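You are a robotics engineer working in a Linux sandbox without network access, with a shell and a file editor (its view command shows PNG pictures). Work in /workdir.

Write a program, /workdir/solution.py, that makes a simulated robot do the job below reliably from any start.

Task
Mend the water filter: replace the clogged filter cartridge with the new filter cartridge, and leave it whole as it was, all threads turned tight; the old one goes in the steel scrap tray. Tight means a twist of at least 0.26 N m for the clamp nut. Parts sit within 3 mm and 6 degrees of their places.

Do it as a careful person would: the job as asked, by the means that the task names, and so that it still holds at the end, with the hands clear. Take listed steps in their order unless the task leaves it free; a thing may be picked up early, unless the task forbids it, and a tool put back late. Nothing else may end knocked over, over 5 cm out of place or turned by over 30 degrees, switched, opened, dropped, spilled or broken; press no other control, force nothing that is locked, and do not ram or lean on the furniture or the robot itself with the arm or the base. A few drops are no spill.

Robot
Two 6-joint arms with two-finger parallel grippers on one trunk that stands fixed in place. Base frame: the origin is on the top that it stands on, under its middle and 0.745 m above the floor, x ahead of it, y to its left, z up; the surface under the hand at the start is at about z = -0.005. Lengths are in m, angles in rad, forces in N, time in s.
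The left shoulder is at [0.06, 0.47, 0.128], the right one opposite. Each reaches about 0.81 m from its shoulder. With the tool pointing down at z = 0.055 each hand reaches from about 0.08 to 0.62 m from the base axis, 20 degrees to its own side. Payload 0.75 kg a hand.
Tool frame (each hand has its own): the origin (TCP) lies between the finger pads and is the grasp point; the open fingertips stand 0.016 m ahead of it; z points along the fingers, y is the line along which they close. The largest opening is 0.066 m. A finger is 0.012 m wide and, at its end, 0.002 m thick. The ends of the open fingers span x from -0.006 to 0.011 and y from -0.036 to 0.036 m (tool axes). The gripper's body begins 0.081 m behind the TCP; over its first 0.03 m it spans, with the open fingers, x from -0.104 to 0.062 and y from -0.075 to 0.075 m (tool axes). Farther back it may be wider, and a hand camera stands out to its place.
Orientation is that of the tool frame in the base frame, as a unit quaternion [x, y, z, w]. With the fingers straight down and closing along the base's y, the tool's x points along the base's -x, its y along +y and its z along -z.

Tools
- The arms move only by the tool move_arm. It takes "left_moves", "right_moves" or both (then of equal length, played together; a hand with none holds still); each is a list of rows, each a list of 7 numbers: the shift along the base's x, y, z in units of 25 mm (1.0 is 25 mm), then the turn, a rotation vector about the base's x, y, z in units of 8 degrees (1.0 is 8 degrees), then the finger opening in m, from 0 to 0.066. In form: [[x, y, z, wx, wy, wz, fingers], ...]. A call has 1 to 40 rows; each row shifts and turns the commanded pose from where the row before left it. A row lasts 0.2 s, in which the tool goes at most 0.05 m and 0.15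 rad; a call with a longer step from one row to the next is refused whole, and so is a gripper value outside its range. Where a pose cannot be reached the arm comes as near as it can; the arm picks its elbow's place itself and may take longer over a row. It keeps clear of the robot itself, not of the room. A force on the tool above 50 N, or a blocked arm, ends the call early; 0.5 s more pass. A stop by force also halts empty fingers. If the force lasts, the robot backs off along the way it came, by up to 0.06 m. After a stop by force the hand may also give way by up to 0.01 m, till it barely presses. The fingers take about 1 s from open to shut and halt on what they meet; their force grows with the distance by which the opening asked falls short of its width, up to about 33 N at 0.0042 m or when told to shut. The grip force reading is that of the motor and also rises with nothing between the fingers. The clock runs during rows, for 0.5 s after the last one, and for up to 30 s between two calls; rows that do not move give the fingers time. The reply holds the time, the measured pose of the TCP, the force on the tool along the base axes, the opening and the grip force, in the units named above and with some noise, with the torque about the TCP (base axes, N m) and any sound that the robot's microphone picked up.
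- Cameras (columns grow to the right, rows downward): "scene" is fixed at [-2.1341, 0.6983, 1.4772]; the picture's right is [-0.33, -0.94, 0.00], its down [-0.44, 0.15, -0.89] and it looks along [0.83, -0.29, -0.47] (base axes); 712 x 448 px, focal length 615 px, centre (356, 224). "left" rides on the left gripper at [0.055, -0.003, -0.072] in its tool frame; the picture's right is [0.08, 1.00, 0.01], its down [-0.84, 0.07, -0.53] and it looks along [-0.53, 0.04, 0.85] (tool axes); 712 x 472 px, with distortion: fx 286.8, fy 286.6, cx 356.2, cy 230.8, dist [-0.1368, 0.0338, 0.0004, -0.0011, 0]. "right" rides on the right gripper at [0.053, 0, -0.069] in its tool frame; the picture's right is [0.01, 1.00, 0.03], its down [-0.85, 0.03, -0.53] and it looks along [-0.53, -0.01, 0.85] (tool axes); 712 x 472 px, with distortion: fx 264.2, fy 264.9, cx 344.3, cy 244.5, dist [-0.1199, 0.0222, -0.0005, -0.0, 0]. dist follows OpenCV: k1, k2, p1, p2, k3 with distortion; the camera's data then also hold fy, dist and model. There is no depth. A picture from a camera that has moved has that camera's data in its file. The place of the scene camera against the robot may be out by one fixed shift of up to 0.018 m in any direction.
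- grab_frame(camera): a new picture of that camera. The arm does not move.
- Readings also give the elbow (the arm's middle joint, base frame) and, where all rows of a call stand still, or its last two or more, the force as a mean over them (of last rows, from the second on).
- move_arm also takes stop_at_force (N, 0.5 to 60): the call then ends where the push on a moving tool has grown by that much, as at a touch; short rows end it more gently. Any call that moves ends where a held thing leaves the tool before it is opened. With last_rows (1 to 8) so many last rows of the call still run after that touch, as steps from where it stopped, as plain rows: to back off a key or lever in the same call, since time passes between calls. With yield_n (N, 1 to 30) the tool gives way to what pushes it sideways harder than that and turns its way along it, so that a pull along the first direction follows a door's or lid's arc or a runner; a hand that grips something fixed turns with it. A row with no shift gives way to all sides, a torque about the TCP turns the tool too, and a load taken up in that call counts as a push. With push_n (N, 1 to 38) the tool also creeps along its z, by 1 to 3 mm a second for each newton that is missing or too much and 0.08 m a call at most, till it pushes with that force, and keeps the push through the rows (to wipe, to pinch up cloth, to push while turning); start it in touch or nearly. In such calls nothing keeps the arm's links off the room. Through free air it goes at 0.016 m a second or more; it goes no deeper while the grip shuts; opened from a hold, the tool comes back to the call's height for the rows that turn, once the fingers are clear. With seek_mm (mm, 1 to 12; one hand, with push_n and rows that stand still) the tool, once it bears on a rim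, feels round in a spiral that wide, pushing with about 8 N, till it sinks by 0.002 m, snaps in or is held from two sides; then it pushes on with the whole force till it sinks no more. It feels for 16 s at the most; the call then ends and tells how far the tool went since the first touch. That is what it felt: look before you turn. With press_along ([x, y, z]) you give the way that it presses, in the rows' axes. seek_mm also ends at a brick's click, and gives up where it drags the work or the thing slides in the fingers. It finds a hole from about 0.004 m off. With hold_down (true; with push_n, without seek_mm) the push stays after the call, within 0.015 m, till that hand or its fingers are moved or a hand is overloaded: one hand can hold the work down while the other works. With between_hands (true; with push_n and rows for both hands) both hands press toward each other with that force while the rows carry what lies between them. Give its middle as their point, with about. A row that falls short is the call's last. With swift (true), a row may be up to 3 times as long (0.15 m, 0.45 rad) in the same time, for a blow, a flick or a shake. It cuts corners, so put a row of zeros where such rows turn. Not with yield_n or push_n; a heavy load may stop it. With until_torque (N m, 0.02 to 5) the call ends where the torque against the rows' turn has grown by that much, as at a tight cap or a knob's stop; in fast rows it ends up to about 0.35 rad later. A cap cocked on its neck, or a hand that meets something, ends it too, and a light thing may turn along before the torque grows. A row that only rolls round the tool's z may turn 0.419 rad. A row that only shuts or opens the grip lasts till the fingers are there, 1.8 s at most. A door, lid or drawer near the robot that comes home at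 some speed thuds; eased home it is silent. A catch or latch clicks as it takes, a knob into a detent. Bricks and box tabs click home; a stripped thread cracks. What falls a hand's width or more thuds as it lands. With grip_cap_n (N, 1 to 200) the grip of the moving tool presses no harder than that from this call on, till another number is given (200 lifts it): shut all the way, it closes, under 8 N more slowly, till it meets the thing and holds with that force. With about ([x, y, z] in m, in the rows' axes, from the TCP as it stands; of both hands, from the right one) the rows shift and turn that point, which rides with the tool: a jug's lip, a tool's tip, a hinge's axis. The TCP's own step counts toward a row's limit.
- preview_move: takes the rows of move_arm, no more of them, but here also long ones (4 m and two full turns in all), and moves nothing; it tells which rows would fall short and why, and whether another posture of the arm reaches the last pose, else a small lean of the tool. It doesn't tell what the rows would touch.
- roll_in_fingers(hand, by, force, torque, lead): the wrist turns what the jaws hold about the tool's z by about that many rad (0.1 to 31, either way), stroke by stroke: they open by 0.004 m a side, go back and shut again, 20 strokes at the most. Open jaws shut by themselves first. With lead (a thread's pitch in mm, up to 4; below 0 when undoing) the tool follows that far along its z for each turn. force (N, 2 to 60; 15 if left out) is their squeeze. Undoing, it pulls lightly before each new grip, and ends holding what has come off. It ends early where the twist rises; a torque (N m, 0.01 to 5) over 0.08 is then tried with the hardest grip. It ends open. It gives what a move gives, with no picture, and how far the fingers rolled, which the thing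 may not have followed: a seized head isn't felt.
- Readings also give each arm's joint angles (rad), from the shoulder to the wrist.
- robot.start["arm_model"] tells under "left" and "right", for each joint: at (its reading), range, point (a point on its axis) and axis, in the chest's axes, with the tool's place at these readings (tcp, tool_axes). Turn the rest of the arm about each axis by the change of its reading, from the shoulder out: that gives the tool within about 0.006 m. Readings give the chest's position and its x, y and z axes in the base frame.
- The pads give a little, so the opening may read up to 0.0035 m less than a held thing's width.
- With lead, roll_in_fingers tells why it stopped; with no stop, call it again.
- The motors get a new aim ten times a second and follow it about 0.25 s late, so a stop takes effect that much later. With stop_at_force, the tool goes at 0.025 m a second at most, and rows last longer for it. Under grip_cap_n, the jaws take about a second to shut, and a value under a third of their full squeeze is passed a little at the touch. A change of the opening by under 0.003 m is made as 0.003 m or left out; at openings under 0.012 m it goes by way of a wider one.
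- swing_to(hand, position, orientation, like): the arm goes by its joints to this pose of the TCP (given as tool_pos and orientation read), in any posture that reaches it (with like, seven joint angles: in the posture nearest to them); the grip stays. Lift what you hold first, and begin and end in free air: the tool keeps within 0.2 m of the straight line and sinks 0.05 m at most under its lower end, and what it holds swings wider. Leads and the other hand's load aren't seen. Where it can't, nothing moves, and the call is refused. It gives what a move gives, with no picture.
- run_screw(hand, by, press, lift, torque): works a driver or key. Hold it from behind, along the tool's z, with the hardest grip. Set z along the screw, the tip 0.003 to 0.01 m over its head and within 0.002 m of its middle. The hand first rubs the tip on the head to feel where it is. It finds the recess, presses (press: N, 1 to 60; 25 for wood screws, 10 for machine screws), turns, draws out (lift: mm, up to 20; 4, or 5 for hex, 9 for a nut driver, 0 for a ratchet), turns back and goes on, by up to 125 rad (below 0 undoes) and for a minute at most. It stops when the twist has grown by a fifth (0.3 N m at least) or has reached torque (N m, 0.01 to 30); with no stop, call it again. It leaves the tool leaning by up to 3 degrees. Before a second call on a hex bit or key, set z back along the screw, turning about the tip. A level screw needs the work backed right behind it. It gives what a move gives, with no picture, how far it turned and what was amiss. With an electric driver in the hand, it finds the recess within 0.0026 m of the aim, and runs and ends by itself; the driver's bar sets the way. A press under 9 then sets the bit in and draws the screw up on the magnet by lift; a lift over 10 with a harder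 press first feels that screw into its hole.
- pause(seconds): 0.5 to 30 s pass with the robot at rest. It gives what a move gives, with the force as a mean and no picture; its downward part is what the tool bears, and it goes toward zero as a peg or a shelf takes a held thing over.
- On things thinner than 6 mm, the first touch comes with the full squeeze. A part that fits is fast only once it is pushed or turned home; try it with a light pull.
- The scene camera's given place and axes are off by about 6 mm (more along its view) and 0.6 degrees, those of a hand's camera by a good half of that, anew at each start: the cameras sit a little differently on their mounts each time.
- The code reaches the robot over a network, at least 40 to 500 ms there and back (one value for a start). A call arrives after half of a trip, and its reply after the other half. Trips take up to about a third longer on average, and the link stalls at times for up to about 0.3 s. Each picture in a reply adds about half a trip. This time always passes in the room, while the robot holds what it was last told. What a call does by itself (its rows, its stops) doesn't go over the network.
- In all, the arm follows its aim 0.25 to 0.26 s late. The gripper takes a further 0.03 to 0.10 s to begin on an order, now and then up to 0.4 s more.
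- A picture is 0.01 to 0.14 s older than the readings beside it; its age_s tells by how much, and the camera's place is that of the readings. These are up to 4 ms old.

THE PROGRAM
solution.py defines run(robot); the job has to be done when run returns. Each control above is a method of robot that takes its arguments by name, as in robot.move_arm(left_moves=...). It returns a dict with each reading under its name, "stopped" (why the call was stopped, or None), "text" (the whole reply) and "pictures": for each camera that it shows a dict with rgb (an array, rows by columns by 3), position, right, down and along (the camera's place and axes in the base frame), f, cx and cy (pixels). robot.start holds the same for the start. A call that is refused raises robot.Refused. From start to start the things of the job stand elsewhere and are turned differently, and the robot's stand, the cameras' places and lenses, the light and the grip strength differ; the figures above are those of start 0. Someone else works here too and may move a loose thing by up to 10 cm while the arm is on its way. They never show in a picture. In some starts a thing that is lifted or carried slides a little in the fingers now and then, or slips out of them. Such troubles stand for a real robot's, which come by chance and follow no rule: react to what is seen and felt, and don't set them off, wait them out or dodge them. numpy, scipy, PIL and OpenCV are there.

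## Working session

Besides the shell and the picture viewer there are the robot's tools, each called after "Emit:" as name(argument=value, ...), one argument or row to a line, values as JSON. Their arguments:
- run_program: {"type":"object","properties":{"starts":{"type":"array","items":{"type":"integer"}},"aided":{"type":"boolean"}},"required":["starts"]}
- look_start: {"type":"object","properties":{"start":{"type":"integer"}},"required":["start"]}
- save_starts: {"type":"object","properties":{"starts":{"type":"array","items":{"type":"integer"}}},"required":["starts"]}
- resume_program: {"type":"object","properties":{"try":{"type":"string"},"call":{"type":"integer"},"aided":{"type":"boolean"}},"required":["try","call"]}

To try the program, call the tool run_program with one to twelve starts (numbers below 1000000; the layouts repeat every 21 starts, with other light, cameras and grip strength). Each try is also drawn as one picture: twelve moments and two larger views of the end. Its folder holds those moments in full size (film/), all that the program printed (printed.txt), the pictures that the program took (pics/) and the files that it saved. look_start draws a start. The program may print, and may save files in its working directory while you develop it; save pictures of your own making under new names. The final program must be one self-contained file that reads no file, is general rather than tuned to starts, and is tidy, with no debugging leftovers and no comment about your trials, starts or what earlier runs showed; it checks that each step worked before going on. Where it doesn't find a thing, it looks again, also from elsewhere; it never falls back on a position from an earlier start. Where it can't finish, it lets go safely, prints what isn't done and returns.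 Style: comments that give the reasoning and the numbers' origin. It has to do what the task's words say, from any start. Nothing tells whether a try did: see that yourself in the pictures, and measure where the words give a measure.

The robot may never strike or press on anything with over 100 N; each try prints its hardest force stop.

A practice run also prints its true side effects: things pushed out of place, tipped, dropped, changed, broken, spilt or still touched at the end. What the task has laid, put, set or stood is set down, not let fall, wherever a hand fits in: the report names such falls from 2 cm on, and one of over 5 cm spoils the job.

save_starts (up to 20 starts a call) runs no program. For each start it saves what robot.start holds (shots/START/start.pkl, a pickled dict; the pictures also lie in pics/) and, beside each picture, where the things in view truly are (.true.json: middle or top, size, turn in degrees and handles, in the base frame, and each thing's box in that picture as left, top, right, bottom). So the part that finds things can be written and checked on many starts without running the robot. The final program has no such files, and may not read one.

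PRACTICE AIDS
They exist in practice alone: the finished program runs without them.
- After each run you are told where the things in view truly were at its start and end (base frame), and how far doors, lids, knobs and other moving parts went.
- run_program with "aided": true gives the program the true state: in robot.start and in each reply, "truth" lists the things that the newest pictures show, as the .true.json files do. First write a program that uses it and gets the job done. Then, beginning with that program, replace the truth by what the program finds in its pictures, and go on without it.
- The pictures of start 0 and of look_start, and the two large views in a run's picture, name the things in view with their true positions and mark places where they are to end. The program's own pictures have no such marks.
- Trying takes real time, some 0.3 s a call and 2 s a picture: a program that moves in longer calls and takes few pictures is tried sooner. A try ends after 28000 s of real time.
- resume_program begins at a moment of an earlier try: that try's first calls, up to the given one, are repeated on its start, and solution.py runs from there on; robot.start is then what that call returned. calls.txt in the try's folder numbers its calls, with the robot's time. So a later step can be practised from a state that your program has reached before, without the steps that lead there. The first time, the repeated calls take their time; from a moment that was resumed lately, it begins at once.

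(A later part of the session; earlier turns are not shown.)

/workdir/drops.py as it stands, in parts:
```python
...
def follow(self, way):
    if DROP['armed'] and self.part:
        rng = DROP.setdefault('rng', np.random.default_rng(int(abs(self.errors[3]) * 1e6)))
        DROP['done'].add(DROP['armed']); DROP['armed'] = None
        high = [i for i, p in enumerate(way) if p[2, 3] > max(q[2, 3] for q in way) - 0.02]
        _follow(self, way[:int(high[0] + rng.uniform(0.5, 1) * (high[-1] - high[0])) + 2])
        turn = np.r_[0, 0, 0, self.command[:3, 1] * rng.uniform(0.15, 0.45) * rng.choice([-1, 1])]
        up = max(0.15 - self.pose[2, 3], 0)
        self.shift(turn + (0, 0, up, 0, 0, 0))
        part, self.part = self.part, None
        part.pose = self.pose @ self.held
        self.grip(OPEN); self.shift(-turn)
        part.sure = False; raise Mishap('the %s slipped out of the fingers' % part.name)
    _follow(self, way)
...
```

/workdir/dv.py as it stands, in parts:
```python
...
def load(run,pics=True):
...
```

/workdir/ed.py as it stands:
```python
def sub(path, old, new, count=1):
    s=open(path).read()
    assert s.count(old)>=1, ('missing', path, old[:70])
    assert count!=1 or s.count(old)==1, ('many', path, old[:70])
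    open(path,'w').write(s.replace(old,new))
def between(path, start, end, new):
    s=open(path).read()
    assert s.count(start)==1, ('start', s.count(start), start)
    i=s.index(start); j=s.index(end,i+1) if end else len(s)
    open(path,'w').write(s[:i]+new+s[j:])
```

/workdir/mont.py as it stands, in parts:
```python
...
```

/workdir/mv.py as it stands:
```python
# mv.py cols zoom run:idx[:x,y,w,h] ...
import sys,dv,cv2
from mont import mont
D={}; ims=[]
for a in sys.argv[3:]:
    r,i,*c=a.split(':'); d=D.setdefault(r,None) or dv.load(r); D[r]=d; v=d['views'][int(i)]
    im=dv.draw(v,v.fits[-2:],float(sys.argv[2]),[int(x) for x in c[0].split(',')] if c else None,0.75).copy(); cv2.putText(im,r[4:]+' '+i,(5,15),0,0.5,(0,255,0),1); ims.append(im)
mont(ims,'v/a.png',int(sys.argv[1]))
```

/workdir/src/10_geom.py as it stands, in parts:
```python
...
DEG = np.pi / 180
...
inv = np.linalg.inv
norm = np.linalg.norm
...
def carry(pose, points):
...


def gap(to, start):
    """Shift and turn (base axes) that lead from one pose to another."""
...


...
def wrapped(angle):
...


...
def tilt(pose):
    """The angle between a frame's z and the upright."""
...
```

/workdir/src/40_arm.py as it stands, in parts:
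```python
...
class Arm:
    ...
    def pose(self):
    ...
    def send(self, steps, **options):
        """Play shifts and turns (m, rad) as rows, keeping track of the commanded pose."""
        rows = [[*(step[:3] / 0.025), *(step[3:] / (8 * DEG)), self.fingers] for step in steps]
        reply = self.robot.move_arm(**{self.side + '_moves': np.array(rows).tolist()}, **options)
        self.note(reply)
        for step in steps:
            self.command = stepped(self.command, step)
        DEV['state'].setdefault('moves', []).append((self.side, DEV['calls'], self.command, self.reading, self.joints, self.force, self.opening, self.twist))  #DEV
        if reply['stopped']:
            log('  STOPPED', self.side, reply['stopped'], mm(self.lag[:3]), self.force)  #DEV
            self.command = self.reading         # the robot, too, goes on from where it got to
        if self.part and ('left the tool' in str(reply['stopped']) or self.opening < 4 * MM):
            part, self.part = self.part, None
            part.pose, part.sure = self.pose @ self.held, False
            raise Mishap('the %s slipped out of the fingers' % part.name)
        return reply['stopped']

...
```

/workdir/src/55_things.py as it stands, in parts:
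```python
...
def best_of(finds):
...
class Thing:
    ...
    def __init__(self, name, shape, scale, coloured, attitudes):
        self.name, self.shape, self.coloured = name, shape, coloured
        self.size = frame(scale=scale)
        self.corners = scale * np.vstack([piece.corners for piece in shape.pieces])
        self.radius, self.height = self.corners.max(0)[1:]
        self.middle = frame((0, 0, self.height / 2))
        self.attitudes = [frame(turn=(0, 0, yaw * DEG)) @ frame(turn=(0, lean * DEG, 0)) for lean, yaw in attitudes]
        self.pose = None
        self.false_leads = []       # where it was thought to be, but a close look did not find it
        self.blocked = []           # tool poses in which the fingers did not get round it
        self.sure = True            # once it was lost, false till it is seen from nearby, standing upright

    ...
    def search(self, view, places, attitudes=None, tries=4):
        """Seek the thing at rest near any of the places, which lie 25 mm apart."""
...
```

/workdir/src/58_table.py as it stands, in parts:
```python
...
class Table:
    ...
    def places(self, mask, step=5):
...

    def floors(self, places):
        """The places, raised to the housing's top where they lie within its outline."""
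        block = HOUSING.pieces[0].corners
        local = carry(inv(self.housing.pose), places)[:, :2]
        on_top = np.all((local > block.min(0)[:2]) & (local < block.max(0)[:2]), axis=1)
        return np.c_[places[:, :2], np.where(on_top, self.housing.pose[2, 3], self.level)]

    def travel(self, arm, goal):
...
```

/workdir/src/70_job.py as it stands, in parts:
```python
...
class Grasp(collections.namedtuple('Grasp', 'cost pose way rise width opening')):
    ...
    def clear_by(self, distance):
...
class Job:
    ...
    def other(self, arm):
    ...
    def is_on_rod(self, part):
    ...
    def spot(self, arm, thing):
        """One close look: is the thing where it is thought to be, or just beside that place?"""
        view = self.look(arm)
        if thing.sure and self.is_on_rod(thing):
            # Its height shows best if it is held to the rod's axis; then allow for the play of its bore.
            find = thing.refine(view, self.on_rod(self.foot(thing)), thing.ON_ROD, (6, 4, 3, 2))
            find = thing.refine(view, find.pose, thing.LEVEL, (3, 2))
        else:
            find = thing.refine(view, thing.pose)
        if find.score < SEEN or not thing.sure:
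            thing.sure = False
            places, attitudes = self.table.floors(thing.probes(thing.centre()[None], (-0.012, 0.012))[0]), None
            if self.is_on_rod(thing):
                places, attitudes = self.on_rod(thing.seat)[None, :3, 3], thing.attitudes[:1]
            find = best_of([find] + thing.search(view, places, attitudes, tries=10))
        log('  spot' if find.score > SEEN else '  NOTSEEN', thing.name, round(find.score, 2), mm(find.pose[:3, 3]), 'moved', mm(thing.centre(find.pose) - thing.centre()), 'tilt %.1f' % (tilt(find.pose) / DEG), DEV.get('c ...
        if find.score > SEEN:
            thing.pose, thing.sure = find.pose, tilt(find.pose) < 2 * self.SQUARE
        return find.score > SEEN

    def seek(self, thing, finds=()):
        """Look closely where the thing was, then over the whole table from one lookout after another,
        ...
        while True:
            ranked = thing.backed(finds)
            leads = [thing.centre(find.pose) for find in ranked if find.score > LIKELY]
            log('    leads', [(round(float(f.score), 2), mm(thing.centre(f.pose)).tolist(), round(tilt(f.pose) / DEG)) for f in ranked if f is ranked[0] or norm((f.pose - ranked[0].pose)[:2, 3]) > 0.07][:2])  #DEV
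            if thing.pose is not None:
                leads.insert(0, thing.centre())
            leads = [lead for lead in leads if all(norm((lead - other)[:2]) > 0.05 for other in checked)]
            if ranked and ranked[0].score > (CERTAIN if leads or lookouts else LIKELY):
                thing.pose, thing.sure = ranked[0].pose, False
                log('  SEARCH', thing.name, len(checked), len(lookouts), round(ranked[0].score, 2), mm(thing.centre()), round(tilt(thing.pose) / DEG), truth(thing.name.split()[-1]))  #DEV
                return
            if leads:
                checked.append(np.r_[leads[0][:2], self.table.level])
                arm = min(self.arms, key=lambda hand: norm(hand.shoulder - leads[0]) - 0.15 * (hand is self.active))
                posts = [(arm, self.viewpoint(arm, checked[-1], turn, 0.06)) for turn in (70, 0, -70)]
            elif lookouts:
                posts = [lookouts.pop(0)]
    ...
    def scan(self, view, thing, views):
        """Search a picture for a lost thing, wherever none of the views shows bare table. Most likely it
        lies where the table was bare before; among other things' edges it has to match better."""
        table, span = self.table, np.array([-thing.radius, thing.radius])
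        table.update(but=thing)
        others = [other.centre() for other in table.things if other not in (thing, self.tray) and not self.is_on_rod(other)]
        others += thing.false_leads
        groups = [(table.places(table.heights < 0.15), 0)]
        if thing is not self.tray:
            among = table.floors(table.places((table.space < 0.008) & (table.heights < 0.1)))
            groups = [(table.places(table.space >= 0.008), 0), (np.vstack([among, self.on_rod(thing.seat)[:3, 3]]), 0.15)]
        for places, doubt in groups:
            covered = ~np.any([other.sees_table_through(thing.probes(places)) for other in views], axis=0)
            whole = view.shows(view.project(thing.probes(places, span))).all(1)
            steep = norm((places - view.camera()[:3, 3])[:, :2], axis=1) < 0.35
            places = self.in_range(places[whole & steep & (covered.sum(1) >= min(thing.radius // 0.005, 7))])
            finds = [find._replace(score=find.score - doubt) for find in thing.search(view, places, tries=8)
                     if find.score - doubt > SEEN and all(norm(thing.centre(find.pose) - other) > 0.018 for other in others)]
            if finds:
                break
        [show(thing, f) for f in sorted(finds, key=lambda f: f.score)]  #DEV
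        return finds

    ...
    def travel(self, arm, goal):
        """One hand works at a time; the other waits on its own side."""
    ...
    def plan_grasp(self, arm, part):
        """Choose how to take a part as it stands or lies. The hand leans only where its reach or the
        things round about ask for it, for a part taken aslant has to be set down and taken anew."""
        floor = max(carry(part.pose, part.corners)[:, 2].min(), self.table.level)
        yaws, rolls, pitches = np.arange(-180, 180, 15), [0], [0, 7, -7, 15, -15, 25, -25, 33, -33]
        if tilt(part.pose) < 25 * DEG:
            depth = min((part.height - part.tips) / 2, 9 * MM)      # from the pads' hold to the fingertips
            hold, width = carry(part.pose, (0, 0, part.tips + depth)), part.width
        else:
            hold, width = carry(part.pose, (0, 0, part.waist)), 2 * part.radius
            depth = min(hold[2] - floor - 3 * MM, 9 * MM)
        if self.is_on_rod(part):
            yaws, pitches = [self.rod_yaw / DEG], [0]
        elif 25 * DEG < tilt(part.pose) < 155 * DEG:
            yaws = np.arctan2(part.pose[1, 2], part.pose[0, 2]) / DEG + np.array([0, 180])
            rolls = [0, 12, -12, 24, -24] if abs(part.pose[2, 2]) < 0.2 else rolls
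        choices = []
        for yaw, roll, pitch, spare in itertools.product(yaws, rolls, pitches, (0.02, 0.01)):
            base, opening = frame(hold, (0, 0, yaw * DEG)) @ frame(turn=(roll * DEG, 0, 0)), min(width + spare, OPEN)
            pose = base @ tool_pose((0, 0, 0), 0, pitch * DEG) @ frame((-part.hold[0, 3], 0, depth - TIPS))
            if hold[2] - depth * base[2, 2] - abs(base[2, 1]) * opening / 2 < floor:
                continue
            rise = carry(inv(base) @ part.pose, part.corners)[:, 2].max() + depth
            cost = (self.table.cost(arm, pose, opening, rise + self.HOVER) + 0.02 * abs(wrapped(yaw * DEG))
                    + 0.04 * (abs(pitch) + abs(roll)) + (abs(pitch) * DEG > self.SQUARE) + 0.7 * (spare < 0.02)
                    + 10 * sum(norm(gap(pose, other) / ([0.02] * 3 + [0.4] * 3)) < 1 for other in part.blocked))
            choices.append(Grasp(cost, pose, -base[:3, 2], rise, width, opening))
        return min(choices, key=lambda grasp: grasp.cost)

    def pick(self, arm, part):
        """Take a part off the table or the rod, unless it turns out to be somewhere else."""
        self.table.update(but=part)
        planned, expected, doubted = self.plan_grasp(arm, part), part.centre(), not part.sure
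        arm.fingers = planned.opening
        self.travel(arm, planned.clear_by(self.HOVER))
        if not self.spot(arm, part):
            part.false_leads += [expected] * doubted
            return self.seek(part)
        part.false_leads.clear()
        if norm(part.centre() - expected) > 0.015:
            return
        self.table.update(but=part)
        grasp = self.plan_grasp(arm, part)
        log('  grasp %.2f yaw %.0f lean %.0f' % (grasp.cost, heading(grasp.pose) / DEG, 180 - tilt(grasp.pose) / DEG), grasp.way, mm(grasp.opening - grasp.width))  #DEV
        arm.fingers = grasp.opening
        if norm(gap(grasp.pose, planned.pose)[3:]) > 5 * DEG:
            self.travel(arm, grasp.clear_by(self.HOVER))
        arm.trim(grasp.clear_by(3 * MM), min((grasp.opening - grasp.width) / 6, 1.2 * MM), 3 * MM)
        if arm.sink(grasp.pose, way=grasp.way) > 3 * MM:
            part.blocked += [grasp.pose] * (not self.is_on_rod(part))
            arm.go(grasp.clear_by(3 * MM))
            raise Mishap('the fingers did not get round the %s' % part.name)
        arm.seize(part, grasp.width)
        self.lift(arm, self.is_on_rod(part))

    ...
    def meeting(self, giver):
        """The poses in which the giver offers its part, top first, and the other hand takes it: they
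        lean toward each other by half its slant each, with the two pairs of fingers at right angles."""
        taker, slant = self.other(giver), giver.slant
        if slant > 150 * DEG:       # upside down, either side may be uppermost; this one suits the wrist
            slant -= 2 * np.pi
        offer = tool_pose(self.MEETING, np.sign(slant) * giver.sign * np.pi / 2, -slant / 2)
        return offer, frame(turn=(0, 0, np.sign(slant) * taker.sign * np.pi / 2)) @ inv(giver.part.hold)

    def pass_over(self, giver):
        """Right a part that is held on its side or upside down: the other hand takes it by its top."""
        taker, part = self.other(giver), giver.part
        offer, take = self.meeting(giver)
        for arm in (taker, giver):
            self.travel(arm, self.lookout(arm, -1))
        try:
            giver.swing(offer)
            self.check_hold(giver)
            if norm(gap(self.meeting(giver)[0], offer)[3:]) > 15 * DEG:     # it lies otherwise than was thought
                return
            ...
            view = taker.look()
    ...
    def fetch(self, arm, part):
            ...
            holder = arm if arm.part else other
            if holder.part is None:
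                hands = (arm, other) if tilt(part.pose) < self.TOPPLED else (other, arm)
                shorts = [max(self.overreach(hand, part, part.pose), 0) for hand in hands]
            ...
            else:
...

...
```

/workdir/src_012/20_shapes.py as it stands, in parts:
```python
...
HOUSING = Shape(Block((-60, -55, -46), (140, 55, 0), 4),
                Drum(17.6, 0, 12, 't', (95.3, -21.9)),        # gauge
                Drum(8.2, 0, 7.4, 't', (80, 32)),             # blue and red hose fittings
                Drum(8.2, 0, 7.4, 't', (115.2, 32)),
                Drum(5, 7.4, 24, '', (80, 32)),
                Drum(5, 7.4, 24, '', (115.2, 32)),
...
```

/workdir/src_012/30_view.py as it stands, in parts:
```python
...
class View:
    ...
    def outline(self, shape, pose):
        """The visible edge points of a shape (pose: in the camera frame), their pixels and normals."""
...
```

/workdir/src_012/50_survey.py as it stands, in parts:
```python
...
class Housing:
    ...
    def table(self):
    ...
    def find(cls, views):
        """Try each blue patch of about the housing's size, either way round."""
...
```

```bash
cd /workdir && grep -A16 "filter bowl slipped" runs/013_start5/log.txt | cut -c1-220 | head -40; echo; grep -A16 "filter bowl slipped" runs/013_start9/log.txt | cut -c1-220 | head -30
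```

```text
[243 447s v43] MISHAP the filter bowl slipped out of the fingers
[243 447s v43] ===== park ['filter bowl']
[245 451s v43]   travel left [158.1 151.  296.7] 0 cost 0.00 height 0.297
[247 454s v44]   spot filter bowl 0.61 [118.2 125.7  12.3] moved [   5.   -27.6 -194.4] tilt 89.6 UNSURE centre [154.7 126.2  12.5] filter bowl [0.08, 0.281, 0.026] tilt 90 yaw 127.0
[247 454s v44]   travel left [147.3 126.1  86.2] 1 cost 4.07 height 0.312
[247 454s v44]   TIGHT [ 0.   0.   0.   0.   0.   0.   0.   0.6  3.3 12.6]
[256 468s v44]   sink 8 [  0.6  -0.1 -21.5] [ 0.8  0.2 -0.6] lag [ 2.3 -1.3 -5.2] pressed 11.9 [-3.7  5.8 14.3]
[256 468s v44] MISHAP something is in the way of the left hand
[256 468s v44] ===== park ['filter bowl']
[258 472s v44]   travel left [147.3 126.1  86.2] 1 cost 4.51 height 0.252
[258 472s v44]   TIGHT [ 0.   0.   0.   0.   0.   0.   0.6  3.3 12.6]
[266 485s v44]   sink 7 [ -0.1   1.3 -25.9] [ 0.6 -0.   0.1] lag [ 1.5  0.4 -2.8] pressed 7.5 [-1.9  3.7  9.7]
[266 485s v44] MISHAP something is in the way of the left hand
[266 485s v44] ===== park ['filter bowl']
[268 488s v44]   travel left [147.3 126.1  86.2] 1 cost 3.34 height 0.260
[268 488s v44]   TIGHT [ 0.   0.   0.   0.   0.   0.   0.6  2.2 12.6]
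[274 499s v44]   sink 5 [  3.3   1.6 -21.5] [0.7 0.1 0.2] lag [ 5.7 -0.2 -2.7] pressed 8.7 [-5.2  2.  11. ]

[213 361s v42] MISHAP the filter bowl slipped out of the fingers
[213 361s v42] ===== park ['filter bowl']
[215 364s v42]   travel left [217.7 151.5 273.8] 0 cost 0.00 height 0.274
[217 367s v43]   spot filter bowl 0.65 [275.  129.6  16.3] moved [  32.1  -35.2 -171. ] tilt 92.4 UNSURE centre [241.8 117.   14.8] filter bowl [0.043, 0.318, 0.019] tilt 90 yaw 178.0
[217 367s v43]   travel left [251.7 120.7  86.8] 21 cost 9.02 height 0.313
[217 367s v43]   TIGHT [ 0.   0.   0.   0.   0.   0.   0.   0.8  8.  19.2]
[225 380s v43]   sink 7 [ -1.3  -0.  -32.8] [0.9 0.2 0.8] lag [-1.9  0.7 -8.2] pressed 7.5 [0.4 4.4 9.8]
[225 380s v43] MISHAP something is in the way of the left hand
[225 380s v43] ===== park ['filter bowl']
[227 383s v43]   travel left [251.7 120.7  86.8] 21 cost 8.52 height 0.262
[227 383s v43]   TIGHT [ 0.   0.   0.   0.   0.   0.   0.8  7.2 19.2]
[235 396s v43]   sink 7 [ -2.   -0.1 -33.9] [0.9 0.2 0.8] lag [-1.3  0.7 -7.6] pressed 7.8 [0.7 3.5 9.8]
[235 396s v43] MISHAP something is in the way of the left hand
[235 396s v43] ===== park ['filter bowl']
[237 399s v43]   travel left [251.7 120.7  86.8] 21 cost 8.41 height 0.204
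[237 399s v43]   TIGHT [ 0.   0.   0.   0.   0.2  0.8  7.2 19.2]
[246 412s v43]   sink 8 [ -1.1  -0.3 -32. ] [1.2 0.1 0.7] lag [-0.3  0.3 -7.2] pressed 9.7 [ 0.8  2.7 11.7]
```

```bash
cd /workdir && grep -B6 -A3 "cannot reach" runs/013_start6/log.txt | cut -c1-200 | head -30; cat t6.py; cat t13.py; cat t11.py
```

```text
[236 489s v48]   travel left [220. 290. 350.] 0 cost 0.00 height 0.350
[237 496s v48]   travel right [ 220. -290.  350.] 0 cost 0.00 height 0.353
[238 499s v48]   travel right [ 220. -290.  350.] 0 cost 0.00 height 0.354
[239 501s v48]   travel left [220. 290. 350.] 0 cost 0.00 height 0.353
[242 512s v49]   held filter bowl 0.97 [-14.4  -0.  -89.2] change [ 0.1 -0.1 -0.2] tilt [24.3  0.1] open -1.0
[244 517s v49]    > move_arm None {'right hand out of reach, approached as far as the arm can': 'row 7 (row 7: joint 5 at its end (1 is at the shoulder); short by 0.004 m and 0.0 rad)'}
[246 534s v49] MISHAP the right hand cannot reach [ 0.262 -0.14   0.332]
[246 534s v49] ===== park ['filter bowl']
[246 534s v49]   travel left [220. 290. 350.] 0 cost 0.00 height 0.350
[247 537s v49]   travel right [ 220. -290.  350.] 0 cost 0.00 height 0.350
[248 540s v49]   travel right [ 220. -290.  350.] 0 cost 0.00 height 0.350
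[249 542s v49]   travel left [220. 290. 350.] 0 cost 0.00 height 0.351
[252 554s v50]   held filter bowl 1.0 [-14.3  -0.  -89.2] change [ 0.  0. -0.] tilt [24.3  0.1] open -1.0
[256 576s v50] MISHAP the right hand cannot reach [ 0.261 -0.141  0.332]
[256 576s v50] ===== park ['filter bowl']
[256 576s v50]   travel left [220. 290. 350.] 0 cost 0.00 height 0.350
[257 579s v50]   travel right [ 220. -290.  350.] 0 cost 0.00 height 0.350
[258 581s v50]   travel right [ 220. -290.  350.] 0 cost 0.00 height 0.350
[259 584s v50]   travel left [220. 290. 350.] 0 cost 0.00 height 0.351
[262 595s v51]   held filter bowl 1.0 [-14.3  -0.  -89.1] change [ 0. -0.  0.] tilt [24.3  0.1] open -1.0
[266 618s v51] MISHAP the right hand cannot reach [ 0.261 -0.14   0.333]
[266 618s v51] ===== park ['filter bowl']
[266 618s v51]   travel left [220. 290. 350.] 0 cost 0.00 height 0.350
[267 621s v51]   travel right [ 220. -290.  350.] 0 cost 0.00 height 0.350
[268 623s v51]   travel right [ 220. -290.  350.] 0 cost 0.00 height 0.350
[269 626s v51]   travel left [220. 290. 350.] 0 cost 0.00 height 0.350
[272 637s v52]   held filter bowl 1.02 [-14.3   0.  -89.1] change [ 0.  0. -0.] tilt [24.4  0. ] open -1.0
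[276 660s v52] MISHAP the right hand cannot reach [ 0.261 -0.141  0.332]
[276 660s v52] ===== park ['filter bowl']
[276 660s v52]   travel left [220. 290. 350.] 0 cost 0.00 height 0.350
import dv
from solution import *
np.set_printoptions(precision=2)
d=dv.load('009_start0',False); job=d['state']['job']
part=Part('c',CARTRIDGE,1,None,0,44,28,20)
for g in job.arms:
    t=job.other(g)
    for sl in (-180,-130,-90,-48,48,90,130,149):
        g.part=part; g.held=frame((0,0,0.007),(0,np.pi-sl*DEG,0))@frame((0,0,-0.02))
        offer,take=job.meeting(g); p=offer@g.held
        def P(a,x):
            try: return a.posture(x)[2:]
            except Mishap: return 'X'
        print(g.side,round(g.slant/DEG),p[:3,2],P(g,offer),P(t,p@take),P(t,stepped(p@take,0.107*p[:3,2])),P(t,p@frame(turn=(0,0,np.pi))@take))
    print(g.posture(job.lookout(g,-1)))
from t11 import *
import time
for r,n in (('012_start0','bowl'),('012_start7','baffle'),('012_start8','baffle'),('010_start1','nut'),('010_start11','nut'),('012_start1','bowl')):
    j,V=prepare(r); p=getattr(j,n); p.blocked=[]; a=j.worker
    if r=='010_start11': p.pose=frame((0.12,0.353,0.003),(0.7,0,0))
    if r=='012_start1':
        t=time.time(); a=j.helper; a.part=p; j.free_place(a,True); print(DEV['log'][-1],time.time()-t); continue
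    j.table.update(but=p)
    for k in range(2):
        t=time.time(); g=j.plan_grasp(a,p); p.blocked.append(g.pose)
        print(r,mm(p.centre()),'%.2f yaw %.0f'%(g.cost,heading(g.pose)/DEG),'z',g.pose[:3,2].round(2),g.way.round(2),mm([g.rise,g.opening-g.width]),mm(g.pose[:3,3]),'%.2fs'%(time.time()-t))
# offline scan after each slip: t11.py run [nviews]
import sys,dv,re,time
from dv import *
COL=dict(nut=lambda r, g, b: (g < 70) & (r < 1.5 * b + 8),collar=lambda r, g, b: (r > 2.3 * b) & (r > g),bowl=lambda r, g, b: (r < 1.9 * b) & (g > 45),baffle=lambda r, g, b: (g > 1.4 * r) & (g > b),old=lambda r, g, b: (r > 1.55 * b) & (r > g),new=lambda r, g, b: (r < 1.7 * b) & (g > 45))
def prepare(r):
    d=load(r); j=d['state']['job']
    for k,f in COL.items(): getattr(j,k).coloured=f
    j.bowl.__class__=Bowl
    return j,d['views']
if __name__=='__main__':
  r=sys.argv[1]; j,V=prepare(r)
  l=[l for l in open(f'runs/{r}/log.txt') if 'slipped' in l and 'MISHAP' in l][-1]
  i=int(re.search(r' v(\d+)\]',l)[1]); thing=[t for t in j.table.things if t.name in l][0]; thing.sure=False; finds=[]; t0=time.time()
  for v in V[i+1:i+1+int(sys.argv[2])]:
    v.fits=[]; v.covers=[c for c in v.covers]
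    f=j.scan(v,thing,V[i+1:i+1+int(sys.argv[2])]); finds+=f
    print(v.index,[(round(float(x.score),2),mm(thing.centre(x.pose)).round().tolist(),round(tilt(x.pose)/DEG)) for x in sorted(f,key=lambda x:-x.score)][:4])
  b=thing.backed(finds); DEV['truth']=v.truth
  print(r,thing.name,b and (b[0].score,mm(thing.centre(b[0].pose)),tilt(b[0].pose)/DEG),truth(thing.name),'%.0fs'%(time.time()-t0))
```

```bash
cd /workdir && python3 mv.py 2 1 013_start5:44 013_start9:43 2>&1 | tail -2; grep "housing \[" runs/013_start5/log.txt | tail -1 | cut -c1-100
```

```text
[44 98s v20] housing [ 0.1683  0.0772  0.0405 -1.5238  0.9483] [0.96 0.94 0.93 0.92 1.   0.87 0.97 0
```

View /workdir/v/a.png

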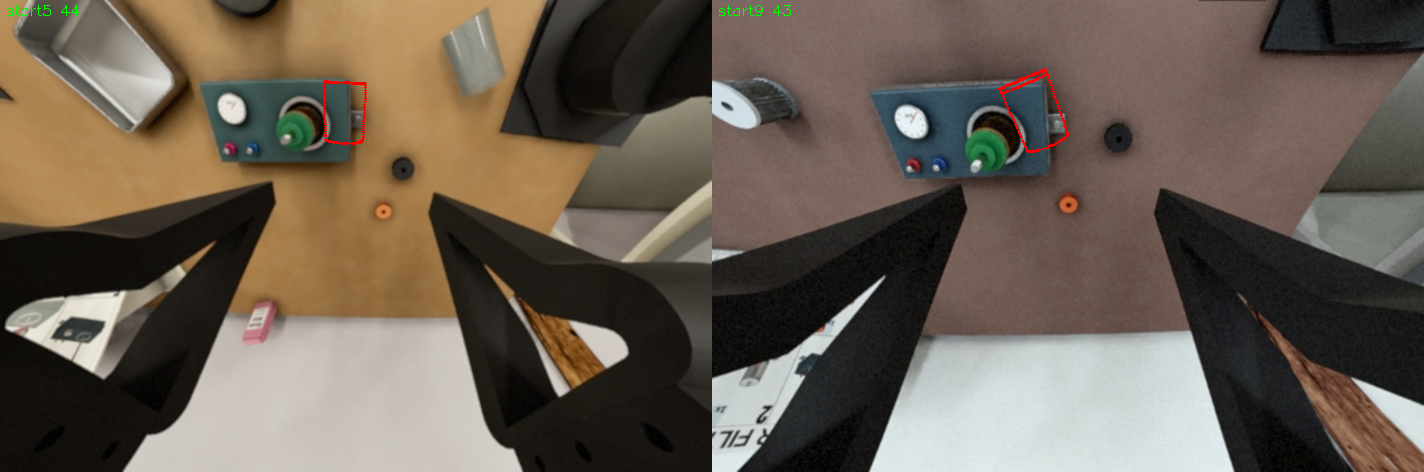

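```bash
cd /workdir && sed -i 's/for sl in (-180,-130,-90,-48,48,90,130,149)/for sl in (-180,-170,-155,140,149.9,155,165,172,179)/' t6.py && python3 t6.py 2>&1 | cut -c1-170; python3 - <<'E'
import dv
d=dv.load('009_start0',False); job=d['state']['job']
print(job.arms[0].limits)
E
```

```text
left -180 [ 0. -1.  0.] [ 1.86  1.82  0.69 -1.98] [ 1.93  1.87  0.73 -0.31] [ 2.16  1.74  1.   -0.22] [1.94 1.87 0.72 2.82]
left -170 [ 0.   -1.    0.09] [ 1.82  1.61  0.65 -1.78] [ 1.88  1.67  0.69 -0.12] [ 2.08  1.57  0.97 -0.05] [1.89 1.67 0.68 3.02]
left -155 [ 0.   -0.98  0.22] [ 1.73  1.27  0.65 -1.45] [1.79 1.35 0.68 0.18] [1.93 1.32 0.97 0.21] [ 1.79  1.35  0.67 -2.95]
left 140 [-0.   -0.94  0.34] [1.63 0.96 0.71 1.99] [1.68 1.05 0.74 0.47] [1.77 1.08 1.02 0.45] [ 1.69  1.05  0.73 -2.67]
left 150 [-0.   -0.97  0.26] [1.7  1.16 0.66 1.79] [1.75 1.24 0.7  0.29] [1.88 1.24 0.98 0.3 ] [ 1.76  1.24  0.69 -2.85]
left 155 [ 0.   -0.98 -0.22] [ 1.95  2.22  0.88 -2.36] X X X
left 165 [ 0.   -0.99 -0.13] [ 1.92  2.09  0.79 -2.23] X X X
left 172 [ 0.   -1.   -0.07] [ 1.9   1.97  0.74 -2.12] X [ 2.22 -1.28 -1.06  2.79] X
left 179 [ 0.   -1.   -0.01] [ 1.87  1.84  0.7  -2.  ] [ 1.94 -1.26 -0.75  2.81] [ 2.17 -1.39 -1.02  2.91] [ 1.95 -1.25 -0.74 -0.34]
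[ 0.85 -0.31  1.48 -0.06  1.99  0.82]
right -180 [0. 1. 0.] [ 1.85  1.89  0.67 -1.9 ] [ 1.95  1.8   0.76 -0.4 ] [ 2.17  1.67  1.03 -0.3 ] [1.95 1.8  0.75 2.74]
right -170 [0.   1.   0.09] [ 1.8   1.68  0.63 -1.7 ] [ 1.89  1.6   0.72 -0.2 ] [ 2.09  1.5   1.   -0.13] [1.9  1.6  0.71 2.93]
right -155 [0.   0.98 0.22] [ 1.72  1.34  0.62 -1.37] [1.8  1.28 0.71 0.1 ] [1.95 1.25 1.   0.13] [ 1.81  1.28  0.7  -3.02]
right 140 [-0.    0.94  0.34] [1.61 1.03 0.68 2.07] [1.69 0.98 0.77 0.39] [1.78 1.01 1.05 0.37] [ 1.7   0.98  0.76 -2.75]
right 150 [-0.    0.97  0.26] [1.68 1.23 0.64 1.88] [1.76 1.17 0.72 0.2 ] [1.89 1.17 1.01 0.21] [ 1.77  1.17  0.71 -2.93]
right 155 [ 0.    0.98 -0.22] [ 1.94  2.29  0.85 -2.28] [ 2.04  2.19  0.94 -0.77] [ 2.33  2.03  1.2  -0.7 ] [2.05 2.2  0.93 2.37]
right 165 [ 0.    0.99 -0.13] [ 1.91  2.16  0.76 -2.15] [ 2.01  2.05  0.85 -0.64] [ 2.27  1.9   1.11 -0.55] [2.02 2.06 0.84 2.49]
right 172 [ 0.    1.   -0.07] [ 1.88  2.04  0.71 -2.04] [ 1.98  1.94  0.8  -0.53] [ 2.23  1.79  1.07 -0.44] [1.99 1.95 0.79 2.6 ]
right 179 [ 0.    1.   -0.01] [ 1.85  1.91  0.67 -1.92] [ 1.95  1.81  0.76 -0.41] [ 2.18  1.68  1.03 -0.32] [1.96 1.82 0.75 2.72]
[ 0.85 -0.3   1.47  0.01  1.97  0.9 ]
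[[-3.0543  3.0543]
 [-1.8151  1.2217]
 [ 0.0349  3.1067]
 [-3.0543  3.0543]
 [-1.8326  2.1991]
 [-3.0543  3.0543]]
```

```bash
cd /workdir && cp -r src src_013 && python3 - <<'E'
from ed import *
J='src/70_job.py'
sub(J,"""        if slant > 150 * DEG:       # upside down, either side may be uppermost; this one suits the wrist
            slant -= 2 * np.pi
""","")
sub(J,"""        taker, part = self.other(giver), giver.part
        offer, take = self.meeting(giver)""","""        taker, part, slant = self.other(giver), giver.part, giver.slant
        offer, take = self.meeting(giver)""")
sub(J,"""            if norm(gap(self.meeting(giver)[0], offer)[3:]) > 15 * DEG:     # it lies otherwise than was thought""",
"""            if abs(wrapped(giver.slant - slant)) > 20 * DEG:        # it lies otherwise than was thought""")
E
./build.sh; python3 t6.py 2>&1 | cut -c1-170
```

```text
left -180 [ 0. -1.  0.] [ 1.86  1.82  0.69 -1.98] [ 1.93  1.87  0.73 -0.31] [ 2.16  1.74  1.   -0.22] [1.94 1.87 0.72 2.82]
left -170 [ 0.   -1.    0.09] [ 1.82  1.61  0.65 -1.78] [ 1.88  1.67  0.69 -0.12] [ 2.08  1.57  0.97 -0.05] [1.89 1.67 0.68 3.02]
left -155 [ 0.   -0.98  0.22] [ 1.73  1.27  0.65 -1.45] [1.79 1.35 0.68 0.18] [1.93 1.32 0.97 0.21] [ 1.79  1.35  0.67 -2.95]
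left 140 [-0.   -0.94  0.34] [1.63 0.96 0.71 1.99] [1.68 1.05 0.74 0.47] [1.77 1.08 1.02 0.45] [ 1.69  1.05  0.73 -2.67]
left 150 [-0.   -0.97  0.26] [1.7  1.16 0.66 1.79] [1.75 1.24 0.7  0.29] [1.88 1.24 0.98 0.3 ] [ 1.76  1.24  0.69 -2.85]
left 155 [-0.   -0.98  0.22] [1.73 1.27 0.65 1.69] [1.79 1.35 0.68 0.18] [1.93 1.32 0.97 0.21] [ 1.79  1.35  0.67 -2.95]
left 165 [-0.   -0.99  0.13] [1.79 1.5  0.65 1.47] [ 1.85  1.56  0.68 -0.02] [2.03 1.49 0.97 0.04] [1.86 1.56 0.67 3.02]
left 172 [-0.   -1.    0.07] [1.83 1.66 0.66 1.32] [ 1.89  1.71  0.7  -0.16] [ 2.09  1.6   0.98 -0.08] [1.9  1.71 0.69 2.98]
left 179 [-0.   -1.    0.01] [1.86 1.81 0.69 1.18] [ 1.93  1.85  0.72 -0.29] [ 2.15  1.72  1.   -0.2 ] [1.94 1.85 0.71 2.84]
[ 0.85 -0.31  1.48 -0.06  1.99  0.82]
right -180 [0. 1. 0.] [ 1.85  1.89  0.67 -1.9 ] [ 1.95  1.8   0.76 -0.4 ] [ 2.17  1.67  1.03 -0.3 ] [1.95 1.8  0.75 2.74]
right -170 [0.   1.   0.09] [ 1.8   1.68  0.63 -1.7 ] [ 1.89  1.6   0.72 -0.2 ] [ 2.09  1.5   1.   -0.13] [1.9  1.6  0.71 2.93]
right -155 [0.   0.98 0.22] [ 1.72  1.34  0.62 -1.37] [1.8  1.28 0.71 0.1 ] [1.95 1.25 1.   0.13] [ 1.81  1.28  0.7  -3.02]
right 140 [-0.    0.94  0.34] [1.61 1.03 0.68 2.07] [1.69 0.98 0.77 0.39] [1.78 1.01 1.05 0.37] [ 1.7   0.98  0.76 -2.75]
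right 150 [-0.    0.97  0.26] [1.68 1.23 0.64 1.88] [1.76 1.17 0.72 0.2 ] [1.89 1.17 1.01 0.21] [ 1.77  1.17  0.71 -2.93]
right 155 [-0.    0.98  0.22] [1.72 1.34 0.62 1.77] [1.8  1.28 0.71 0.1 ] [1.95 1.25 1.   0.13] [ 1.81  1.28  0.7  -3.02]
right 165 [-0.    0.99  0.13] [1.77 1.57 0.62 1.55] [ 1.86  1.49  0.71 -0.1 ] [ 2.04  1.42  0.99 -0.04] [1.87 1.49 0.7  3.02]
right 172 [-0.    1.    0.07] [1.81 1.73 0.63 1.4 ] [ 1.9   1.64  0.72 -0.24] [ 2.11  1.53  1.   -0.16] [1.91 1.64 0.71 2.89]
right 179 [-0.    1.    0.01] [1.85 1.87 0.66 1.26] [ 1.94  1.78  0.75 -0.38] [ 2.16  1.65  1.02 -0.29] [1.95 1.78 0.74 2.76]
[ 0.85 -0.3   1.47  0.01  1.97  0.9 ]
```

```bash
cd /workdir && python3 - <<'E'
from ed import *
J='src/70_job.py'
sub(J,"""            if hold[2] - depth * base[2, 2] - abs(base[2, 1]) * opening / 2 < floor:""",
"""            if roll and hold[2] - depth * base[2, 2] - abs(base[2, 1]) * opening / 2 < floor:""")
sub('src/40_arm.py',"part.pose, part.sure = self.pose @ self.held, False","part.pose, part.sure, part.lost = self.pose @ self.held, False, True")
sub('drops.py',"part.sure = False;","part.sure = False; part.lost = True;")
sub('src/55_things.py',"""        self.sure = True            # once""","""        self.lost = False           # it left the fingers at that pose and has not been seen since
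        self.sure = True            # once""")
sub(J,"""            thing.pose, thing.sure = find.pose, tilt(find.pose) < 2 * self.SQUARE""",
"""            thing.pose, thing.sure, thing.lost = find.pose, tilt(find.pose) < 2 * self.SQUARE, False""")
sub(J,"thing.pose, thing.sure = ranked[0].pose, False","thing.pose, thing.sure, thing.lost = ranked[0].pose, False, False")
sub(J,"""            if holder.part is None:
                hands""","""            if part.lost and not self.is_on_rod(part):
                self.seek(part)
            elif holder.part is None:
                hands""")
sub(J,"""        arm.fingers = planned.opening
        self.travel(arm, planned.clear_by(self.HOVER))
""","""        arm.fingers = planned.opening
        try:
            self.travel(arm, planned.clear_by(self.HOVER))
        except OutOfReach:
            part.blocked.append(planned.pose)
            raise
""")
sub(J,"""            find = best_of([find] + thing.search(view, places, attitudes, tries=10))""",
"""            find = best_of([find] + self.table.possible(thing, thing.search(view, places, attitudes, tries=10)))""")
sub(J,"""            finds = [find._replace(score=find.score - doubt) for find in thing.search(view, places, tries=8)
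""","""            finds = [find._replace(score=find.score - doubt) for find in table.possible(thing, thing.search(view, places, tries=8))
""")
sub('src/58_table.py','''    def floors(self, places):
        """The places, raised to the housing's top where they lie within its outline."""
        block = HOUSING.pieces[0].corners
        local = carry(inv(self.housing.pose), places)[:, :2]
        on_top = np.all((local > block.min(0)[:2]) & (local < block.max(0)[:2]), axis=1)
        return np.c_[places[:, :2], np.where(on_top, self.housing.pose[2, 3], self.level)]
''','''    def depth_in_housing(self, points):
        """How far within the housing's block the points lie, along each of its axes."""
        block, local = HOUSING.pieces[0].corners, carry(inv(self.housing.pose), points)
        return np.minimum(local - block.min(0), block.max(0) - local)

    def floors(self, places):
        """The places, raised to the housing's top where they lie within its outline."""
        on_top = self.depth_in_housing(places)[:, :2].min(1) > 0
        return np.c_[places[:, :2], np.where(on_top, self.housing.pose[2, 3], self.level)]

    def possible(self, thing, finds):
        """Those of the finds that do not have the thing sunk into the housing."""
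        return [find for find in finds if self.depth_in_housing(carry(find.pose, thing.corners)).min(1).max() < 0.008]
''')
E
./build.sh
```

```text
(no output)
```

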